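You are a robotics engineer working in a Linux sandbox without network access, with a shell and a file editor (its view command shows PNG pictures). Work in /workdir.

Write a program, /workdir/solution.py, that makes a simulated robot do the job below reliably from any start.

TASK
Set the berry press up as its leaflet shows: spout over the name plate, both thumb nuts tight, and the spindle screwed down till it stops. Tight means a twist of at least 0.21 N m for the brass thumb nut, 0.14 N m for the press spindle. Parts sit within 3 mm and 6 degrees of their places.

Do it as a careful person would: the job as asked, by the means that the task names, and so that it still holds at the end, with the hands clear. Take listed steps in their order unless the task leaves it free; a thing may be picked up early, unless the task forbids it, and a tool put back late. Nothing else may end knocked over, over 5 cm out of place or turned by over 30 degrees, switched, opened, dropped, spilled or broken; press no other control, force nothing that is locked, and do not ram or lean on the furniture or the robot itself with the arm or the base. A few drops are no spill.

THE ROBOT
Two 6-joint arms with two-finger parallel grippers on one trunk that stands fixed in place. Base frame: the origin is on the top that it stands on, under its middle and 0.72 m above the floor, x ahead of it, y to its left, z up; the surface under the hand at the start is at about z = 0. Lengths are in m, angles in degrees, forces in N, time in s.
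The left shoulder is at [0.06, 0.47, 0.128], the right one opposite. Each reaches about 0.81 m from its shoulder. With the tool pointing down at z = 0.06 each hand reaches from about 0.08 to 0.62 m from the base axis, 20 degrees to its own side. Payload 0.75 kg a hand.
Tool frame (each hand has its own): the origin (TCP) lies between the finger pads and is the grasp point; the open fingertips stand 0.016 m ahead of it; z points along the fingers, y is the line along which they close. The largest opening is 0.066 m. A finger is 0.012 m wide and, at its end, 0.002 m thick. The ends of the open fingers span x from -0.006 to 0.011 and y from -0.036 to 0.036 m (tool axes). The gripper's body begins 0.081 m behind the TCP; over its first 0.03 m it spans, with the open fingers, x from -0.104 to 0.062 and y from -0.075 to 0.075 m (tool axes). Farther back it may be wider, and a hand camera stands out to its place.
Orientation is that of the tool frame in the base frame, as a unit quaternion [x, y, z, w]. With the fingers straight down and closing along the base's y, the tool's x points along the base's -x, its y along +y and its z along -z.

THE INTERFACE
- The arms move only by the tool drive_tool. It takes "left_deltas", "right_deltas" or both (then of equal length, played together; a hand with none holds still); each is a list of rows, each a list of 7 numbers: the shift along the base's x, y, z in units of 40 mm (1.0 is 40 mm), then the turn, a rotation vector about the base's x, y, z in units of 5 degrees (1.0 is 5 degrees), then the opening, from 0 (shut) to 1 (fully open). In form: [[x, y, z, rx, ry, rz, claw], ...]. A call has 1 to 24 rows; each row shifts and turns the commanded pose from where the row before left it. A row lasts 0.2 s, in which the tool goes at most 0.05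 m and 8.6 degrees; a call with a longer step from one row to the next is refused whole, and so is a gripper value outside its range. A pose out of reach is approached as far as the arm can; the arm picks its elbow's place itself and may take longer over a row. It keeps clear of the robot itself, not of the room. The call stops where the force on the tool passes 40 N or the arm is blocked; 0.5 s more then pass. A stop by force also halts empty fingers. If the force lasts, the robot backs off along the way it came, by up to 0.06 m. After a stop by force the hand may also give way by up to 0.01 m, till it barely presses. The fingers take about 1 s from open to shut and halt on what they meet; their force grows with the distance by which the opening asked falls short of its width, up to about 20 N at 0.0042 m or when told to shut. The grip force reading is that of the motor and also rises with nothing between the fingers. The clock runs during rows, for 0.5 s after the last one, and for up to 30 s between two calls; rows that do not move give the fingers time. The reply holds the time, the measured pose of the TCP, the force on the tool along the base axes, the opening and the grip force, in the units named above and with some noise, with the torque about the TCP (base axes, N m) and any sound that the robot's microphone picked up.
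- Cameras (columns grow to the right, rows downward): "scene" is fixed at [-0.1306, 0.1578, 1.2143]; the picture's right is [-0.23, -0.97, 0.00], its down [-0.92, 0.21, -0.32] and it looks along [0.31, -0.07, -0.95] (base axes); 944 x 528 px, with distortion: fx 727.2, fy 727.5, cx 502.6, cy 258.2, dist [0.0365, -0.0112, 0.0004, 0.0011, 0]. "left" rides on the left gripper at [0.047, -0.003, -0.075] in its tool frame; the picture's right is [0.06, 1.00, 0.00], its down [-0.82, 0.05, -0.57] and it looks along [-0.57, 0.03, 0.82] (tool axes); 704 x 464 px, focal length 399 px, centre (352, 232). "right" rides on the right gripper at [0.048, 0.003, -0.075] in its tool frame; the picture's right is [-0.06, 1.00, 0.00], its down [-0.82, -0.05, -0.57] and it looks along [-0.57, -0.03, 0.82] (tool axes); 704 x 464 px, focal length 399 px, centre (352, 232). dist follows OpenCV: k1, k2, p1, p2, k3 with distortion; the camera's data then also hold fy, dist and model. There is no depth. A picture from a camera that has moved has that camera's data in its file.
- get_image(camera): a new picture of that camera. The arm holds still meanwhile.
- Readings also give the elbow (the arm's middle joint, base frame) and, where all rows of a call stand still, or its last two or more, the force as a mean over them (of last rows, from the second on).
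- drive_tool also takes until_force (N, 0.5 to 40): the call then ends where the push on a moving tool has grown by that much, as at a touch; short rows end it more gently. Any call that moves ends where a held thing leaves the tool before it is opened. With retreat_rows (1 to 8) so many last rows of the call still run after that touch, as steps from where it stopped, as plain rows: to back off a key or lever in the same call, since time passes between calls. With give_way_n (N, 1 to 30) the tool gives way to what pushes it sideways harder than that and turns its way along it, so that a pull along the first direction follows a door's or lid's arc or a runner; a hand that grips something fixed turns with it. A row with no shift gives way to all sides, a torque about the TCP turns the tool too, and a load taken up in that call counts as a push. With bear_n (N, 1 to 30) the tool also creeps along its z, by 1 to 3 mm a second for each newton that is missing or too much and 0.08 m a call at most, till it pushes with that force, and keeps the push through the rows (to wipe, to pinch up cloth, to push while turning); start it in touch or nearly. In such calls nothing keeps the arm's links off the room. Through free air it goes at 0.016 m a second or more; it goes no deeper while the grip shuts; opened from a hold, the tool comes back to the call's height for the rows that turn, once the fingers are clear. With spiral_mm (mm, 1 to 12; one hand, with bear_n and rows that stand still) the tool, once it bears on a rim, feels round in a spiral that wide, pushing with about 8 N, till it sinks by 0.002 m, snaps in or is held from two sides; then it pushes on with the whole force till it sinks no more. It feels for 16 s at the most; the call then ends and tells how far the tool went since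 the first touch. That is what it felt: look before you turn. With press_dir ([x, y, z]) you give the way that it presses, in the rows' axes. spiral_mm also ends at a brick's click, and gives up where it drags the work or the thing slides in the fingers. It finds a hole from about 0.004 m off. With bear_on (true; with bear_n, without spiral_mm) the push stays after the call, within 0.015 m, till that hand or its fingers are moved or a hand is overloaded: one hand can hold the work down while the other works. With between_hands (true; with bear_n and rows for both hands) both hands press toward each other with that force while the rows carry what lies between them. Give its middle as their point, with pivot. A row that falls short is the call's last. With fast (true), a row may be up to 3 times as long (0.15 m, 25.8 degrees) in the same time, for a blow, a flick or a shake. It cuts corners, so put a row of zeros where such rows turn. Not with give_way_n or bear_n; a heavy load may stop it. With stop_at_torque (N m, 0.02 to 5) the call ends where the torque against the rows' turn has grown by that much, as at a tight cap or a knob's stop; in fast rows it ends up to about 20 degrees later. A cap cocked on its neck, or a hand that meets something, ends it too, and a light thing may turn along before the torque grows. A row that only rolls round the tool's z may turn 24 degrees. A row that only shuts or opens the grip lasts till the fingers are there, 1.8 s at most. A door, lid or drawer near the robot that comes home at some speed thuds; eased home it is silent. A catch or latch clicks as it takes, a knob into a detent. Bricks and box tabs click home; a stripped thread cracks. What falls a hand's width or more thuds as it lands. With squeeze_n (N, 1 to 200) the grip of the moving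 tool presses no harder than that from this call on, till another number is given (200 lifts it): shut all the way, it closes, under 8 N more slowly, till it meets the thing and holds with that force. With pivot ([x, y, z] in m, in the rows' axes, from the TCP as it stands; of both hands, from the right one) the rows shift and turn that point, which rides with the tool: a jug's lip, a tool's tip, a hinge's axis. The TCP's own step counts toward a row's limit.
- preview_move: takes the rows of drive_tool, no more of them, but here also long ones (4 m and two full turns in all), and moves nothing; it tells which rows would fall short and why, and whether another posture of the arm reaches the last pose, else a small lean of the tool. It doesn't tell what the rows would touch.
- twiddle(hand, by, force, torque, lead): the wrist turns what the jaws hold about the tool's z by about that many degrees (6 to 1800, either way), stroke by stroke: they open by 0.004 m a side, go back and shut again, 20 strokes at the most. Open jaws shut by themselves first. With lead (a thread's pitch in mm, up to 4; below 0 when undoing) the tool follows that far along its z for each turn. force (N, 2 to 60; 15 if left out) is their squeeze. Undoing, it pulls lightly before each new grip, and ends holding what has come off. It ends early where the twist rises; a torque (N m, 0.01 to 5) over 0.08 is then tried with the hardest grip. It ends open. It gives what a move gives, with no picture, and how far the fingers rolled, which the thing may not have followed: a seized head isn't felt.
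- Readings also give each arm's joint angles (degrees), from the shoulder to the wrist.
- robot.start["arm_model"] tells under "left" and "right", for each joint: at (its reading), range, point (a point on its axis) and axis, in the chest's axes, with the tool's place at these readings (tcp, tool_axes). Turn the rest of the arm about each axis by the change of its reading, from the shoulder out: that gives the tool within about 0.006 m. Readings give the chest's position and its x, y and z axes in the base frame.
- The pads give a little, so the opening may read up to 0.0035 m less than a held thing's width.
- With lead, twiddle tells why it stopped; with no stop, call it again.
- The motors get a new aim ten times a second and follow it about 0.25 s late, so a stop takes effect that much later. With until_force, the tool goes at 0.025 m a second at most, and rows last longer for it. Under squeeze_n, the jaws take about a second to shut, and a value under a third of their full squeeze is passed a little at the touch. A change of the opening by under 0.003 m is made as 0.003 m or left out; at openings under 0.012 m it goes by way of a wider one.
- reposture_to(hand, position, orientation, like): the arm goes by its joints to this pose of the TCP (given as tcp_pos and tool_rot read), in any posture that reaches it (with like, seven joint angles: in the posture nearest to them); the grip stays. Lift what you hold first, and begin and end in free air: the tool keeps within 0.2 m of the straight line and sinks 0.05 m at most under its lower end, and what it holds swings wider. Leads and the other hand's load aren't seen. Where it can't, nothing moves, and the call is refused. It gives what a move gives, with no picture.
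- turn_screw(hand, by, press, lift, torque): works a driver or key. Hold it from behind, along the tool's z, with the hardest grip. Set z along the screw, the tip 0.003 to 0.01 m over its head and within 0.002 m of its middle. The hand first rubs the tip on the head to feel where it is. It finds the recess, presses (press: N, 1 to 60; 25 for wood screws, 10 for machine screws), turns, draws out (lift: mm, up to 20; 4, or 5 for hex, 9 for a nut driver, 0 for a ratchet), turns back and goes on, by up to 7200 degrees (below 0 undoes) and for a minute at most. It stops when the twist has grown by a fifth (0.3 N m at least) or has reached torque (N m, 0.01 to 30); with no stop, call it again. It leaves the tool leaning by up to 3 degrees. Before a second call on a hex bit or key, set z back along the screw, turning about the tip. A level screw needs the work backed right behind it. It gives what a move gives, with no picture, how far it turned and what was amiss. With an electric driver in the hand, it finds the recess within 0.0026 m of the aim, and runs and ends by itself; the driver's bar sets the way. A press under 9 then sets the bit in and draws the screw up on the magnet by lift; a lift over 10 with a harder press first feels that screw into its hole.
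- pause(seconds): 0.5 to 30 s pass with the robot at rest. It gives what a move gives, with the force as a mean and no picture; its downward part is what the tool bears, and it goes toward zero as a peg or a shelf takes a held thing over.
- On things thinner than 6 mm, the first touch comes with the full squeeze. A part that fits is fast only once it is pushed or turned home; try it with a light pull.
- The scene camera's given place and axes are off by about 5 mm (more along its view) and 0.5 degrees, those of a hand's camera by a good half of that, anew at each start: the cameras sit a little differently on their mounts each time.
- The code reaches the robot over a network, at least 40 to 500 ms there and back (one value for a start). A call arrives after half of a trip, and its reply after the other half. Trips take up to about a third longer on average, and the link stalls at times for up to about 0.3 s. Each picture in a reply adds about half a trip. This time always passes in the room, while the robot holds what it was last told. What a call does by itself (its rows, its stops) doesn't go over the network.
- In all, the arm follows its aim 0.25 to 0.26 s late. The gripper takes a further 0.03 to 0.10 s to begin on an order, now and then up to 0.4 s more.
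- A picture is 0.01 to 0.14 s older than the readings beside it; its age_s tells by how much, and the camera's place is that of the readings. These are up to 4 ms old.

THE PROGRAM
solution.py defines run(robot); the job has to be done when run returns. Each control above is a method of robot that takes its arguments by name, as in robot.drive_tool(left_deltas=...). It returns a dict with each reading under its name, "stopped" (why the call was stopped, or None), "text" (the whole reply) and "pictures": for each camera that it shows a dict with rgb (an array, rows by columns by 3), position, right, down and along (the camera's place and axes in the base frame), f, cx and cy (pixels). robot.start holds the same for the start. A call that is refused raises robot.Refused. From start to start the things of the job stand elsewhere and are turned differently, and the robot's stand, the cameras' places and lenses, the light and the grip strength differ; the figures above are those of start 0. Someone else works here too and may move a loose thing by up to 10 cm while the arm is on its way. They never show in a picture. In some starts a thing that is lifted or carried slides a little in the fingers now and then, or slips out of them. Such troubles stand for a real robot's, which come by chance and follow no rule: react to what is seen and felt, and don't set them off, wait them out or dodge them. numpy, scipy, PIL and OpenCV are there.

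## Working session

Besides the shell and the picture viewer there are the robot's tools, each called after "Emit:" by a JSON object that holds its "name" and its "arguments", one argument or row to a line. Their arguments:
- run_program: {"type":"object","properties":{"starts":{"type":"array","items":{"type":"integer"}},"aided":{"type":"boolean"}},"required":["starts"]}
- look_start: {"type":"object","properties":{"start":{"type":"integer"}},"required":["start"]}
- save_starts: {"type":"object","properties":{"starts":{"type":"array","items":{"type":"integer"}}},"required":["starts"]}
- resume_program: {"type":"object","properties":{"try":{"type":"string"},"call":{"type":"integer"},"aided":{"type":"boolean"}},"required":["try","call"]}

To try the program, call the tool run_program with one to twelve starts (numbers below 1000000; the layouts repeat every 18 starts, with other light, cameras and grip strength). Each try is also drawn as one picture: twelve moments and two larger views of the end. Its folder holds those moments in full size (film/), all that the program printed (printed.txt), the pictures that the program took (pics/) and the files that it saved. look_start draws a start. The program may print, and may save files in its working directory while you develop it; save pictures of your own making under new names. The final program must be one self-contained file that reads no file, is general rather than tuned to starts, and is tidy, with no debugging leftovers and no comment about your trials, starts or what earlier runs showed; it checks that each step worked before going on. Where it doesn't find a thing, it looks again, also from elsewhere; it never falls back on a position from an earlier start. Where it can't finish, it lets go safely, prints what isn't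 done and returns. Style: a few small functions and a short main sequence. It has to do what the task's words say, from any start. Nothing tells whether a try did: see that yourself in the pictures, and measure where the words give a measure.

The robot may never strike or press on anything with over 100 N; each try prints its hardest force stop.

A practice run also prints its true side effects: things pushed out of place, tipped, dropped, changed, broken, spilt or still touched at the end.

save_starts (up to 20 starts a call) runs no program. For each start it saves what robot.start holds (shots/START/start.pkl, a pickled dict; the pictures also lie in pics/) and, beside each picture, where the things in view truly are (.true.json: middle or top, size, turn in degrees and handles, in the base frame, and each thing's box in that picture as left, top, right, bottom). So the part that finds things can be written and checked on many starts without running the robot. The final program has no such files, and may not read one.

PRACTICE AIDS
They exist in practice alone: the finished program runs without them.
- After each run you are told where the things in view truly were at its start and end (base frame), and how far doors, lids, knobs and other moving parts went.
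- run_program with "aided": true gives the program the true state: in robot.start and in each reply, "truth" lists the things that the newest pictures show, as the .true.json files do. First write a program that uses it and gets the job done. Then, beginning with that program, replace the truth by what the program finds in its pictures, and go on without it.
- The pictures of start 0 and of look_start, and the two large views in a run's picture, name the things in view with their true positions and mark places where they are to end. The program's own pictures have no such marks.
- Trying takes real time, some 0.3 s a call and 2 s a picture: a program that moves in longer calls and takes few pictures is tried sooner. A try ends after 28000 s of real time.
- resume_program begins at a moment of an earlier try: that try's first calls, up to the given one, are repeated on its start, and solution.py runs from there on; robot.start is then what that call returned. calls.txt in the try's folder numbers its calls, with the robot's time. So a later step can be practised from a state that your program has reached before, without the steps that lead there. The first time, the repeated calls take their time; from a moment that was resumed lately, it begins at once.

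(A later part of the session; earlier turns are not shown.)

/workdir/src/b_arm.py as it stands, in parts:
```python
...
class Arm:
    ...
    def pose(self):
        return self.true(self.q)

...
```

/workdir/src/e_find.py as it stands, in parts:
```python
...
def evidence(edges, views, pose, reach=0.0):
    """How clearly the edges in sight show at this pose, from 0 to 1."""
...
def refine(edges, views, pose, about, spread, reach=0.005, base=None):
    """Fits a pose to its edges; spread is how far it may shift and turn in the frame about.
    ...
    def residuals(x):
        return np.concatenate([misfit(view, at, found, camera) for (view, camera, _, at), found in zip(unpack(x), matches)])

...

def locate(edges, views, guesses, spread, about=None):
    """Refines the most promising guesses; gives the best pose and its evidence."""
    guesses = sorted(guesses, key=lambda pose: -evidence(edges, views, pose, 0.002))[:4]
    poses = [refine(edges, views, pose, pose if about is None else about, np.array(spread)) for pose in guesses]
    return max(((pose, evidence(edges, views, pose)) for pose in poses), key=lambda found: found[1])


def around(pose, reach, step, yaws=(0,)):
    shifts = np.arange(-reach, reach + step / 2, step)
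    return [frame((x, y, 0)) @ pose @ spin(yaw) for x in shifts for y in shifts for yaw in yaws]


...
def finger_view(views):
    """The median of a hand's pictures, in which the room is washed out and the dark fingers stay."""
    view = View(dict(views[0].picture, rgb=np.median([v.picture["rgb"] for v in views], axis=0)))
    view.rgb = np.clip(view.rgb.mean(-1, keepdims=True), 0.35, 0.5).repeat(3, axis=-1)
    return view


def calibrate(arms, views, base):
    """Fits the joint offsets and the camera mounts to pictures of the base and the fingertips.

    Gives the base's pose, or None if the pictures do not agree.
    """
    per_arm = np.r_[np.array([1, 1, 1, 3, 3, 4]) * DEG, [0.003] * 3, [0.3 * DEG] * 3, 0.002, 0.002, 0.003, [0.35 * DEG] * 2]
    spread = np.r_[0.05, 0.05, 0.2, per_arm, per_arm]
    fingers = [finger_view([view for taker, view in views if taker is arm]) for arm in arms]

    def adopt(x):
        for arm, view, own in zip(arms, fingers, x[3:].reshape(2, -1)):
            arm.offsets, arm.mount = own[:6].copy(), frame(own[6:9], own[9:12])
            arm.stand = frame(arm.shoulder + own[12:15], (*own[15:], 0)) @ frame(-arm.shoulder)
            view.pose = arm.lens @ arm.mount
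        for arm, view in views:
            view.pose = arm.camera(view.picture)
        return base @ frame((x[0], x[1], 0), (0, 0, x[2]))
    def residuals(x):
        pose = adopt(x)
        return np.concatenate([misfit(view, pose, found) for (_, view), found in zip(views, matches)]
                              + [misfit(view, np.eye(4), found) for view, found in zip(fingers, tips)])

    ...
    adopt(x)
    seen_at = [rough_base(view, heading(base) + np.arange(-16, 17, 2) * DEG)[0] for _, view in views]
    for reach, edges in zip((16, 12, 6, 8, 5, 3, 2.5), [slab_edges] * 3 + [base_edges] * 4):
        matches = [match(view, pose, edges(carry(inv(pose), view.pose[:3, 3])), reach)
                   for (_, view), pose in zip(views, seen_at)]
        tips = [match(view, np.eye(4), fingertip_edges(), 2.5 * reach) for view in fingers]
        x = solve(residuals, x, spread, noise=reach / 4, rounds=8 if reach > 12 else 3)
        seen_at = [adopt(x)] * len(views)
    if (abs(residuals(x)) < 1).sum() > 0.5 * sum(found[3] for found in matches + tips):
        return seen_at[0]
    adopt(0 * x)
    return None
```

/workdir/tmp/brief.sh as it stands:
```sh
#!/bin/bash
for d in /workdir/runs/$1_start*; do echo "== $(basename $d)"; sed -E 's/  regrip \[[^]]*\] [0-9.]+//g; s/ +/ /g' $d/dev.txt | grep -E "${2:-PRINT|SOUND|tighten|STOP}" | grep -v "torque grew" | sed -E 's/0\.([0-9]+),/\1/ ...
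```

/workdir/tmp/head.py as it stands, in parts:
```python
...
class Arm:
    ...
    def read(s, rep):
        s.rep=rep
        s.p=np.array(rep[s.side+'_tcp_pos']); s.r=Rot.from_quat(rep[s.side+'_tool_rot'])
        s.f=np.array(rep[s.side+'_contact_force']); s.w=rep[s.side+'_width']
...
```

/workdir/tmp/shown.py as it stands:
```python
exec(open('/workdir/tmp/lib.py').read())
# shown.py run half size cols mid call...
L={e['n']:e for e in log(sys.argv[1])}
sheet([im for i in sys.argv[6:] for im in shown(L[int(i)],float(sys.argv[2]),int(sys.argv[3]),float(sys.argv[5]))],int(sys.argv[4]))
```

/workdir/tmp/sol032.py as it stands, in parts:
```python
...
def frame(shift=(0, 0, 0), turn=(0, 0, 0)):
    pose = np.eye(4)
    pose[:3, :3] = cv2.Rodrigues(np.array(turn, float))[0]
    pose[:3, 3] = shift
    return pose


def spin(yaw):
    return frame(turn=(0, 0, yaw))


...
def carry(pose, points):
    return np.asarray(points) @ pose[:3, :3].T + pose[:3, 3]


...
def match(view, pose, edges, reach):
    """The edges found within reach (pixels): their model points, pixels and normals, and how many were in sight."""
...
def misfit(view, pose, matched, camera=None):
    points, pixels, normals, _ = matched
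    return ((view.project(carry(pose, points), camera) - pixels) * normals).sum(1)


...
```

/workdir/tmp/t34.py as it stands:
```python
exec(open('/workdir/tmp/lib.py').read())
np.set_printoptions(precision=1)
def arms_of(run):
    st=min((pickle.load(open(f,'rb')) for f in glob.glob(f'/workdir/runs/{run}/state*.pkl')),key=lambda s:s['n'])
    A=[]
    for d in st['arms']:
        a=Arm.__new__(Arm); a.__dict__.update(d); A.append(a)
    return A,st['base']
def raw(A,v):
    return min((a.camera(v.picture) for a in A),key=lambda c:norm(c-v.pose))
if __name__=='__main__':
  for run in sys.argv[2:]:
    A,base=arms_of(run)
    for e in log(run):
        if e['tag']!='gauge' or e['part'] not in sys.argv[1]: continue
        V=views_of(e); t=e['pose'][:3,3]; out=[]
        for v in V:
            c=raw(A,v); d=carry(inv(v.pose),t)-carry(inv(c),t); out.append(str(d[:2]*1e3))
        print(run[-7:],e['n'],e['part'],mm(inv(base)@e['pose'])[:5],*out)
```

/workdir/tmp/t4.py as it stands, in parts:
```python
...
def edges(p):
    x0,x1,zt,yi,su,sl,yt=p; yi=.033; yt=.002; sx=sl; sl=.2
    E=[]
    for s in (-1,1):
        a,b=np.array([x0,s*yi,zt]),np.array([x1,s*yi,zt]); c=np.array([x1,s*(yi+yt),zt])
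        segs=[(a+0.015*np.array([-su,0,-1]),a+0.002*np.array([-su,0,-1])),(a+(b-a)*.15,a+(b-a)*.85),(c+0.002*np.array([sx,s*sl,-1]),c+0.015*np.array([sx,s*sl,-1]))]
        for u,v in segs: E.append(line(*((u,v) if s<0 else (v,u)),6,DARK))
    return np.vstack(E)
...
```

```bash
cd /workdir && export OMP_NUM_THREADS=1; (python3 tmp/replay.py nut 032_start1 032_start8 032_start3 032_start12 > tmp/a.txt & python3 tmp/replay.py nut 033_start20 033_start22 033_start23 033_start32 > tmp/b.txt; wait); cat tmp/a.txt tmp/b.txt | sed -E 's/ +/ /g; s/old \[[^]]*\] //; s/nut //' | sort -k3,3 -s | awk '{printf "%s%s", $0, (NR%2?" || ":"\n")}'; tmp/brief.sh 03[23] "PLACED yoke" 60 | grep -v == | cut -d' ' -f5-9 | tr '\n' ' '
```

```text
t1 574 in new [ 0.1 88. 159.3 -0.7 0.5] moved [ 0. -0.1 -0.7] 0.87 || t1 699 in new [ 0.1 -88.1 159.4 -1.5 0.6] moved [-0.1 -0.2 -0.6] 0.9
t8 667 in new [ -0.2 88.9 159.6 -0.5 0.6] moved [ 0.7 0.6 -0.4] 0.89 || t8 803 in new [ -0.3 -87.7 160.1 -0.9 1.4] moved [0.1 0.4 0.1] 0.87
t3 606 in new [ -1.5 87.8 160. -0.9 0.1] moved [-1. 1.2 0. ] 0.88 || t3 747 in new [ -0.9 -88.1 160.5 0.1 2.1] moved [-0.5 0.7 0.5] 0.9
12 662 in new [ -0. 88.1 159.2 -0.1 -0.2] moved [ 0.1 -0. -0.7] 0.86 || 12 786 in new [ -0.2 -88.1 160. 0.6 0.8] moved [-0.2 0.2 0. ] 0.88
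20 636 in new [ -0.3 88.6 160.3 -0.7 0. ] moved [0.3 0.5 0.3] 0.85 || 20 772 in new [ -0.6 -88.5 159.8 -0.7 1.5] moved [-0.7 0.3 -0.2] 0.87
22 682 in new [ -0. 88.7 159.9 -0.7 0.7] moved [ 0.7 0. -0.1] 0.83 || 22 958 in new [ 0.2 -88.1 159.9 -1. 0. ] moved [-0.1 -0.2 -0.1] 0.85
23 599 in new [ -0.1 88.6 159.8 -0.5 0.5] moved [ 0.5 0.4 -0.2] 0.86 || 23 741 in new [ -0.3 -87.9 160. -0.1 0.7] moved [-0.1 0.3 -0. ] 0.89
32 667 in new [ -0.3 88.1 159.7 -1.6 -0.3] moved [-0.1 0.3 -0.4] 0.94 || 32 793 in new [ -0.3 -88.8 159.6 -1.9 1.1] moved [-0.9 -0.2 -0.4] 0.92
t1 549 me new [ -1. 89.1 192.1 0.1 -0.7] moved [0.4 0.2 0.8] 0.85 || t1 556 me new [ 1.8 87.6 189.7 0.4 -0.2] moved [-0.2 -0.7 -0.7] 0.84
t1 674 me new [ -0.8 -88.6 195. -0.1 0.8] moved [-1.2 -0.3 1.6] 0.93 || t1 681 me new [ 2.2 -88.6 190.9 -0.4 -0.5] moved [ 0.2 -0.1 0.3] 0.93
t8 641 me new [ 2. 86.5 190.1 -1.3 -0.5] moved [-0.9 -0.1 -0. ] 0.89 || t8 648 me new [ 1.3 87.6 186.8 -0.1 -0.3] moved [ 0.1 -0.7 -0. ] 0.9
t8 779 me new [ -0.3 -87.3 192.4 -0.3 -0.1] moved [-0.1 -0.6 0.8] 0.88 || t8 786 me new [ 0.5 -87.7 191.3 1.1 -0. ] moved [-0.1 0.1 -0.1] 0.87
t3 582 me new [ -0.6 86.9 191.6 -0.6 -0.2] moved [-0.2 -0.6 0.4] 0.85 || t3 589 me new [ 0.3 88.6 192.4 0.1 0.1] moved [-0.1 0.1 -0.1] 0.83
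t3 723 me new [ -2.1 -89.6 196.7 -0.4 1.9] moved [-1. 0.4 2.1] 0.92 || t3 730 me new [ 0.8 -88.8 188.8 0.3 -0.3] moved [-0.2 -0.4 -0.3] 0.92
12 637 me new [ -0.3 89.8 193.7 1.6 -2.1] moved [ 1.8 -0.4 0.5] 0.89 || 12 644 me new [ 0. 88.6 186.6 -0.1 -0.2] moved [-0.7 0.3 -0.7] 0.88
12 762 me new [ 0.5 -89.8 195.8 -0.7 -0.5] moved [ 0.4 -0.3 1.7] 0.86 || 12 769 me new [ 0.7 -87.3 189.5 0.1 0.1] moved [-0.1 0.3 -0.2] 0.86
20 611 me new [ -5.9 91.2 186.3 0.1 1.2] moved [ 1.2 -0.9 0.5] 0.88 || 20 618 me new [ -0.5 87.4 184. -0.3 0.2] moved [ 0.1 -0.1 -0.4] 0.89
20 748 me new [ -0. -89.6 195. -0.5 1.2] moved [-0.3 -0.1 1.9] 0.91 || 20 755 me new [ -0.6 -88.6 186.9 -0.5 -0.2] moved [ 0.3 -0.1 -0.4] 0.9
22 660 me new [ -2.3 89.2 189.7 -0.6 0.5] moved [-0.3 -0.4 0.9] 0.91 || 22 667 me new [ -0.4 85.6 186.4 0.1 0. ] moved [ 0.2 -0. -0.5] 0.88
22 933 me new [ -1.8 -86.1 196.1 -1.4 1.5] moved [-0.7 0.5 3.3] 0.91 || 22 940 me new [ 1.2 -88.4 188.4 0.3 0.1] moved [-0.4 -0.8 -0.3] 0.85
23 576 me new [ -2.1 90.4 189.2 -2.4 -1.8] moved [0.2 0.1 1.1] 0.93 || 23 583 me new [ 0.4 87.2 185.2 -0. -0. ] moved [ 0. -0.4 0. ] 0.93
23 716 me new [ -1. -89.2 190.8 -0.3 0.7] moved [-0.3 0.1 1.1] 0.92 || 23 723 me new [ -0.9 -87.2 188.3 0.3 0.1] moved [ 0.2 -0.3 -0.5] 0.92
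32 643 me new [ 0.7 87.3 188.4 -0.4 -0.9] moved [ 0.1 -0.5 -0. ] 0.84 || 32 650 me new [ 0.3 88.4 186.4 0.4 0.6] moved [0.2 0.4 0.1] 0.84
32 769 me new [ -0.7 -88.8 194.5 -0.6 1. ] moved [-1.2 -0.6 2.6] 0.93 || 32 776 me new [ 0.4 -87.1 188. -0.2 -0.3] moved [ 0.5 -0.2 -0.3] 0.93
t1 641 sc new [ -0.3 88. 152.3 -1.5 0.7] moved [-0.4 -0. 0.6] 0.81 || t1 764 sc new [ 0.3 -87.9 152.4 -0.6 -0.3] moved [0.1 0.2 0.7] 0.86
t8 746 sc new [ -1.1 88.4 152.2 -1.8 1.9] moved [-1. -0.4 0.3] 0.93 || t8 872 sc new [ -0.1 -87.4 152.7 0.2 -0.4] moved [0.2 0.4 0.9] 0.84
t3 691 sc new [ -1.7 88.5 152.1 -1.4 2.3] moved [-0.1 0.7 0.4] 0.88 || t3 830 sc new [ 0.1 -87.6 153.1 1.7 -2.1] moved [1. 0.4 1.3] 0.84
12 729 sc new [ -0.6 88.4 151.8 -1.7 0.9] moved [-0.6 0.3 0.1] 0.82 || 12 852 sc new [ 0.5 -87.7 152.6 0.6 -1. ] moved [0.7 0.4 0.9] 0.8
20 716 sc new [ -0.5 88.5 152.3 -1.6 0. ] moved [-0.2 -0. -0.1] 0.9 || 20 843 sc new [ -0.1 -87.7 153. 0. -1.8] moved [0.7 0.7 0.7] 0.81
22 751 sc new [ -0.5 89. 155.7 -0.9 0.7] moved [-0.4 0.5 3.8] 0.93 || 22 800 sc new [ -0.5 88.8 155.6 -1.3 0.8] moved [ 0. -0.2 3.8] 0.93
22 853 sc new [ -0.3 88.7 154.1 -2.3 0. ] moved [ 0.1 -0.1 2.3] 0.92 || 22 902 sc new [ -0.3 88.1 153.2 -2.8 1.3] moved [-0.1 -0.6 1.4] 0.92
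22 1023 sc new [ 0.3 -87.4 152.9 0.5 -1.8] moved [0.2 0.7 1. ] 0.8 || 23 681 sc new [ -0.7 88.2 152.2 -1.4 1.6] moved [-0.6 -0.3 0.2] 0.9
23 810 sc new [ 0.4 -87.4 152.6 0.7 -1.1] moved [0.7 0.4 0.6] 0.82 || 32 737 sc new [ -1. 88.9 152.2 -0.4 1.2] moved [-0.7 0.9 -0.1] 0.86
32 862 sc new [ 0.1 -87.6 152.6 -1.3 -1.7] moved [0.4 1.3 0.4] 0.9 || [ 0.1 0. 135.7 -0.2 [ 0.4 -0.6 135.7 -0.1 [ 0.3 0.4 135.7 -0. [ -0.7 -0.2 135.9 -0.3 [ -0.3 0.5 136.3 -0.2 [ -0.3 -0.2 135.8 -0.1 [ -0.7 -0. 136. -0.2 [ -1. 1.2 136. 0.1 [ 0.2 -0.3 136.3 -0.2 
```

```bash
cd /workdir && python3 - <<'E'
p='src/e_find.py'; s=open(p).read()
a=s.index('def locate('); b=s.index('def around(')
s=s[:a]+'''def locate(edges, views, guesses, spread, about=None):
    """Refines the first guess and the most promising others; gives the best pose and its evidence."""
    guesses = guesses[:1] + sorted(guesses[1:], key=lambda pose: -evidence(edges, views, pose, 0.002))[:4]
    poses = [refine(edges, views, pose, pose if about is None else about, np.array(spread)) for pose in guesses]
    return max(((pose, evidence(edges, views, pose)) for pose in poses), key=lambda found: found[1] + 0.02 * (found[0] is poses[0]))


'''+s[b:]
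s=s.replace('''    shifts = np.arange(-reach, reach + step / 2, step)
    return [frame((x, y, 0)) @ pose @ spin(yaw) for x in shifts for y in shifts for yaw in yaws]''','''    shifts = sorted(np.arange(-reach, reach + step / 2, step), key=abs)
    return [frame((x, y, 0)) @ pose @ spin(yaw) for x in shifts for y in shifts for yaw in sorted(yaws, key=abs)]''')
s=s.replace('''def calibrate(arms, views, base):''','''def agreement(edges, views, pose):
    """The share of the edges in sight that are found within a pixel of their places."""
    matches = [match(view, pose, edges(carry(inv(pose), view.pose[:3, 3])), 2.5) for view in views]
    close = sum((abs(misfit(view, pose, found)) < 1).sum() for view, found in zip(views, matches))
    return close / max(sum(found[3] for found in matches), 1)


def calibrate(arms, views, base):''')
s=s.replace('''    fingers = [finger_view([view for taker, view in views if taker is arm]) for arm in arms]
''','''    albums = [[view for taker, view in views if taker is arm] for arm in arms]
    fingers = [finger_view(album) for album in albums]
''')
s=s.replace('''    if (abs(residuals(x)) < 1).sum() > 0.5 * sum(found[3] for found in matches + tips):''','''    if all(agreement(slab_edges, album, seen_at[0]) + agreement(rod_edges, album, seen_at[0]) > 0.9 for album in albums):''')
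open(p,'w').write(s)
E
export OMP_NUM_THREADS=1; (python3 tmp/replay.py plate 032_start1 032_start12 033_start20 > tmp/a.txt & python3 tmp/replay.py plate 033_start22 033_start23 033_start32 > tmp/b.txt; wait); cat tmp/a.txt tmp/b.txt | sed -E 's/ +/ /g; s/plate //' | awk '$0 !~ / 1[0-9][0-9]\./'
```

```text
t1 233 me old [ 1.9 -0.5 78.5 -0.4 -0.3] new [ 2. -0.5 78.5 -0.3 -0.3] moved [0.4 0.4 0.5] 0.57
t1 243 me old [ 0.7 0.6 79.3 0.2 -0.4] new [ 0.1 1.1 79.6 0.1 -0.4] moved [-0.9 -0.4 0.6] 0.57
t1 254 in old [ 0.9 -0.1 78.9 -0.2 -0.7] new [ 0.9 -0.1 78.9 -0.2 -0.7] moved [0.4 0.3 0.4] 0.64
12 267 me old [ 0.5 0.9 79.7 -1.6 0.1] new [ 1.4 -0.5 77.7 0.3 -0.4] moved [0.5 1.6 0.3] 0.59
12 277 me old [ 0.6 -1.7 80.9 -2.2 0.2] new [ 0.5 -1.7 80.8 -2.1 0.3] moved [ 0.3 -0.1 0.4] 0.57
12 290 me old [ 0.4 -3.6 78.6 2. -1. ] new [ 0.4 -3.6 78.6 2. -1. ] moved [ 1.9 -1.6 -1.9] 0.59
12 305 in old [-0.2 -0.3 78.5 0.8 -0.6] new [-0.4 -0.8 78.8 -0. -0.7] moved [ 0.1 -0.5 0.3] 0.61
20 219 me old [ 0.2 -1.1 82.3 -0.8 -0.7] new [ 0.2 -1.1 82.3 -0.8 -0.7] moved [-0.8 0.8 3. ] 0.65
20 230 in old [ 0.6 -2.8 79.1 1. -0.2] new [ 0.6 -2.8 79.1 1. -0.2] moved [ 1.9 -1.1 0.6] 0.69
20 275 me old [ 0.3 0. 80.3 -0.9 -0.5] new [ 0.3 0. 80.3 -0.9 -0.5] moved [-0.7 0.7 2. ] 0.66
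20 286 in old [ 0.6 -1.2 78.9 -0.2 -0.6] new [ 0.7 -1.2 78.9 -0.2 -0.6] moved [ 0.9 -0. 0.4] 0.62
22 273 me old [ 3.1 -0.1 85.9 2.2 -7.2] new [-1.1 0.8 78.6 1.1 -1. ] moved [0.9 0.5 0.5] 0.55
22 287 me old [-1.3 3. 88.8 2.4 -6.1] new [-1.3 3.2 88.7 2.8 -6.1] moved [ 0.6 -0.3 4.4] 0.53
22 330 me old [-0.3 0.1 79.4 -1.5 0.2] new [-0.2 0.1 79.4 -1.5 0.2] moved [-0.6 -0.1 1.3] 0.67
22 341 in old [ 0.2 0. 79.4 -1.1 -0.2] new [ 0.3 0. 79.3 -1. -0.1] moved [ 0.5 -0.5 0.8] 0.63
23 219 me old [ 0.1 1.4 81. -0.5 -0.5] new [ 0.2 1.4 81. -0.5 -0.5] moved [-0.3 1.2 3. ] 0.64
23 229 me old [ 0.8 -1.4 78.3 0.8 -0.3] new [ 0.9 -1.4 78.4 0.7 -0.3] moved [ 1. 0.4 -1.6] 0.65
23 246 in old [-1.5 0.2 79.1 0.4 -1.1] new [-1.5 0.1 79.1 0.4 -1.1] moved [-0.9 -0.2 0.6] 0.68
32 211 me old [ 6.1 -4. 84.2 -2. -6.2] new [ 0.9 0.3 77.7 0.8 -1.5] moved [ 0.8 -0.8 -0.6] 0.57
32 227 me old [ 2.7 -1.6 84.9 -1.9 -4.9] new [ 2.9 -1.4 84.8 -1.8 -5.1] moved [2.1 0. 4.6] 0.51
32 279 me old [ 1.5 -0.9 200.1 1.4 -6. ] new [ 1.6 -0.7 200.1 1.9 -6.5] moved [ 1.3 -0.3 7.5] 0.48
32 333 me old [ 0.6 -0.8 78.9 1.7 -0.9] new [ 0.6 -0.8 78.9 1.8 -0.9] moved [ 0.1 -0.2 -0.6] 0.57
32 344 in old [ 1.1 -0.8 78.8 1.3 -0.1] new [ 1. -0.8 78.8 1.3 -0. ] moved [ 1.2 -0.6 0.3] 0.67
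```

```bash
cd /workdir && python3 tmp/shown.py 033_start32 0.06 480 3 0.01 279 333 344; tmp/brief.sh 033 "gauge plate|lower" 170 | awk '/start32/{f=1} f' | awk '/gauge plate/{g=1} g' | head -19
```

```text
[189 305s] gauge plate moved [ 1.6 0.4 2.3 -0.3 0.1 0.8] at [ 3.4 -0. 194.2 -0.4 0.1 -44. ] 0.78
[196 314s] gauge plate moved [-0.4 -0.5 -0.7 0.2 -0.1 -0. ] at [ 0.2 -0.1 125.1 0. -0.2 -44.3] 0.82
[206 326s] lower (-0.3 -0.8 36.8) (0.5 0.2 31.6) (0.1 0.3 27.5) (-0.1 0.3 23.4) (-0.2 0.9 19.6) (0.9 -0.9 15.8) (0.7 0.9 10.9) (0.7 0.8 3.5) (0.2 0.6 -0.1)
[211 331s] gauge plate moved [ 7.4 -0.2 5.9 0.5 -6.4 -0. ] at [ 6.1 -4. 84.2 -2. -6.2 -44.3] 0.56
[222 344s] lower (0.7 0.7 4.8) (0.8 0.5 3.4) (0.7 0.3 3.2) (0.9 0.3 2.6) (0.9 0.2 2.3) (1.1 0.2 1.7)
[227 349s] gauge plate moved [ 2. -0.2 4.7 0.3 -4.6 0.1] at [ 2.7 -1.6 84.9 -1.9 -4.9 -43.9] 0.52
[236 360s] lower (-0.3 0.1 4.6) (-0.2 0.1 4.7) (-0.1 -0.1 4.7) (0.1 -0.2 4.8)
[247 373s] gauge plate moved [-6. 1.1 -4.4 -0.6 -1.5 0.1] at [ -3.5 6.4 191.7 -1.6 -1.4 -44.7] 0.7
[254 383s] gauge plate moved [-0.2 -1. -1.3 0.1 0.1 0. ] at [ -0.3 -0.1 125.9 0.1 0. -44.7] 0.7
[269 400s] lower (0.7 -0.7 37.5) (-0.7 -0.2 27.8) (-0.3 -1.0 25.1) (0.1 -0.6 24.0) (-0.5 -0.5 21.1) (0.1 -0.3 19.2) (0.3 -0.4 18.8) (0.3 -0.5 17.9) (1.1 -0.5 17.0) (0.7 -
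[279 412s] gauge plate moved [ 1.3 -0.5 7.5 3.2 -5. 0.2] at [ 1.5 -0.9 200.1 1.4 -6. -44.8] 0.5
[286 421s] gauge plate moved [ 0. 1.5 -3.2 3.4 -5.7 0.7] at [ 1.4 2.3 118.1 1.3 -6.3 -43.9] 0.53
[299 436s] lower (-0.3 0.7 34.1) (0.3 0.2 31.7) (-1.0 0.9 25.0) (-0.3 -0.5 21.0) (0.3 -0.3 19.1) (1.2 0.4 15.3) (0.8 -0.2 10.3) (1.3 -1.0 7.1) (1.1 -1.0 7.0) (1.0 -0.9 7.
[309 448s] gauge plate moved [-0.2 -0.3 -3.4 -5.7 0.8 -0.2] at [ 0.4 0.4 190.5 -5.3 2.7 -44.9] 0.67
[317 458s] gauge plate moved [-0.4 -0.6 0.1 -0.1 0.1 0.1] at [ 0.8 1.4 124.8 0.1 0.2 -44.8] 0.68
[328 471s] lower (-0.4 0.3 35.9) (0.3 -0.6 30.7) (-0.5 -0.7 27.3) (-0.3 0.3 26.2) (0.3 0.4 23.7) (-0.5 0.8 17.3) (-0.4 0.6 14.6) (0.9 -0.3 8.7) (0.5 -0.4 2.5) (0.9 -0.6 1
[333 477s] gauge plate moved [ 0.1 -0.2 -0.6 1.8 0.2 -0. ] at [ 0.6 -0.8 78.9 1.7 -0.9 -44.7] 0.56
[344 491s] gauge plate moved [ 1.2 -0.6 0.3 1.2 0.3 0.2] at [ 1.1 -0.8 78.8 1.3 -0.1 -44.8] 0.67
[394 567s] lower (1.0 0.1 34.0) (0.2 0.3 26.5) (-0.3 0.7 22.6) (0.0 0.0 19.9) (0.5 -1.0 19.8) (0.7 0.0 14.8) (0.4 0.3 8.1) (0.8 0.6 2.0) (-0.3 0.0 -0.4)
```

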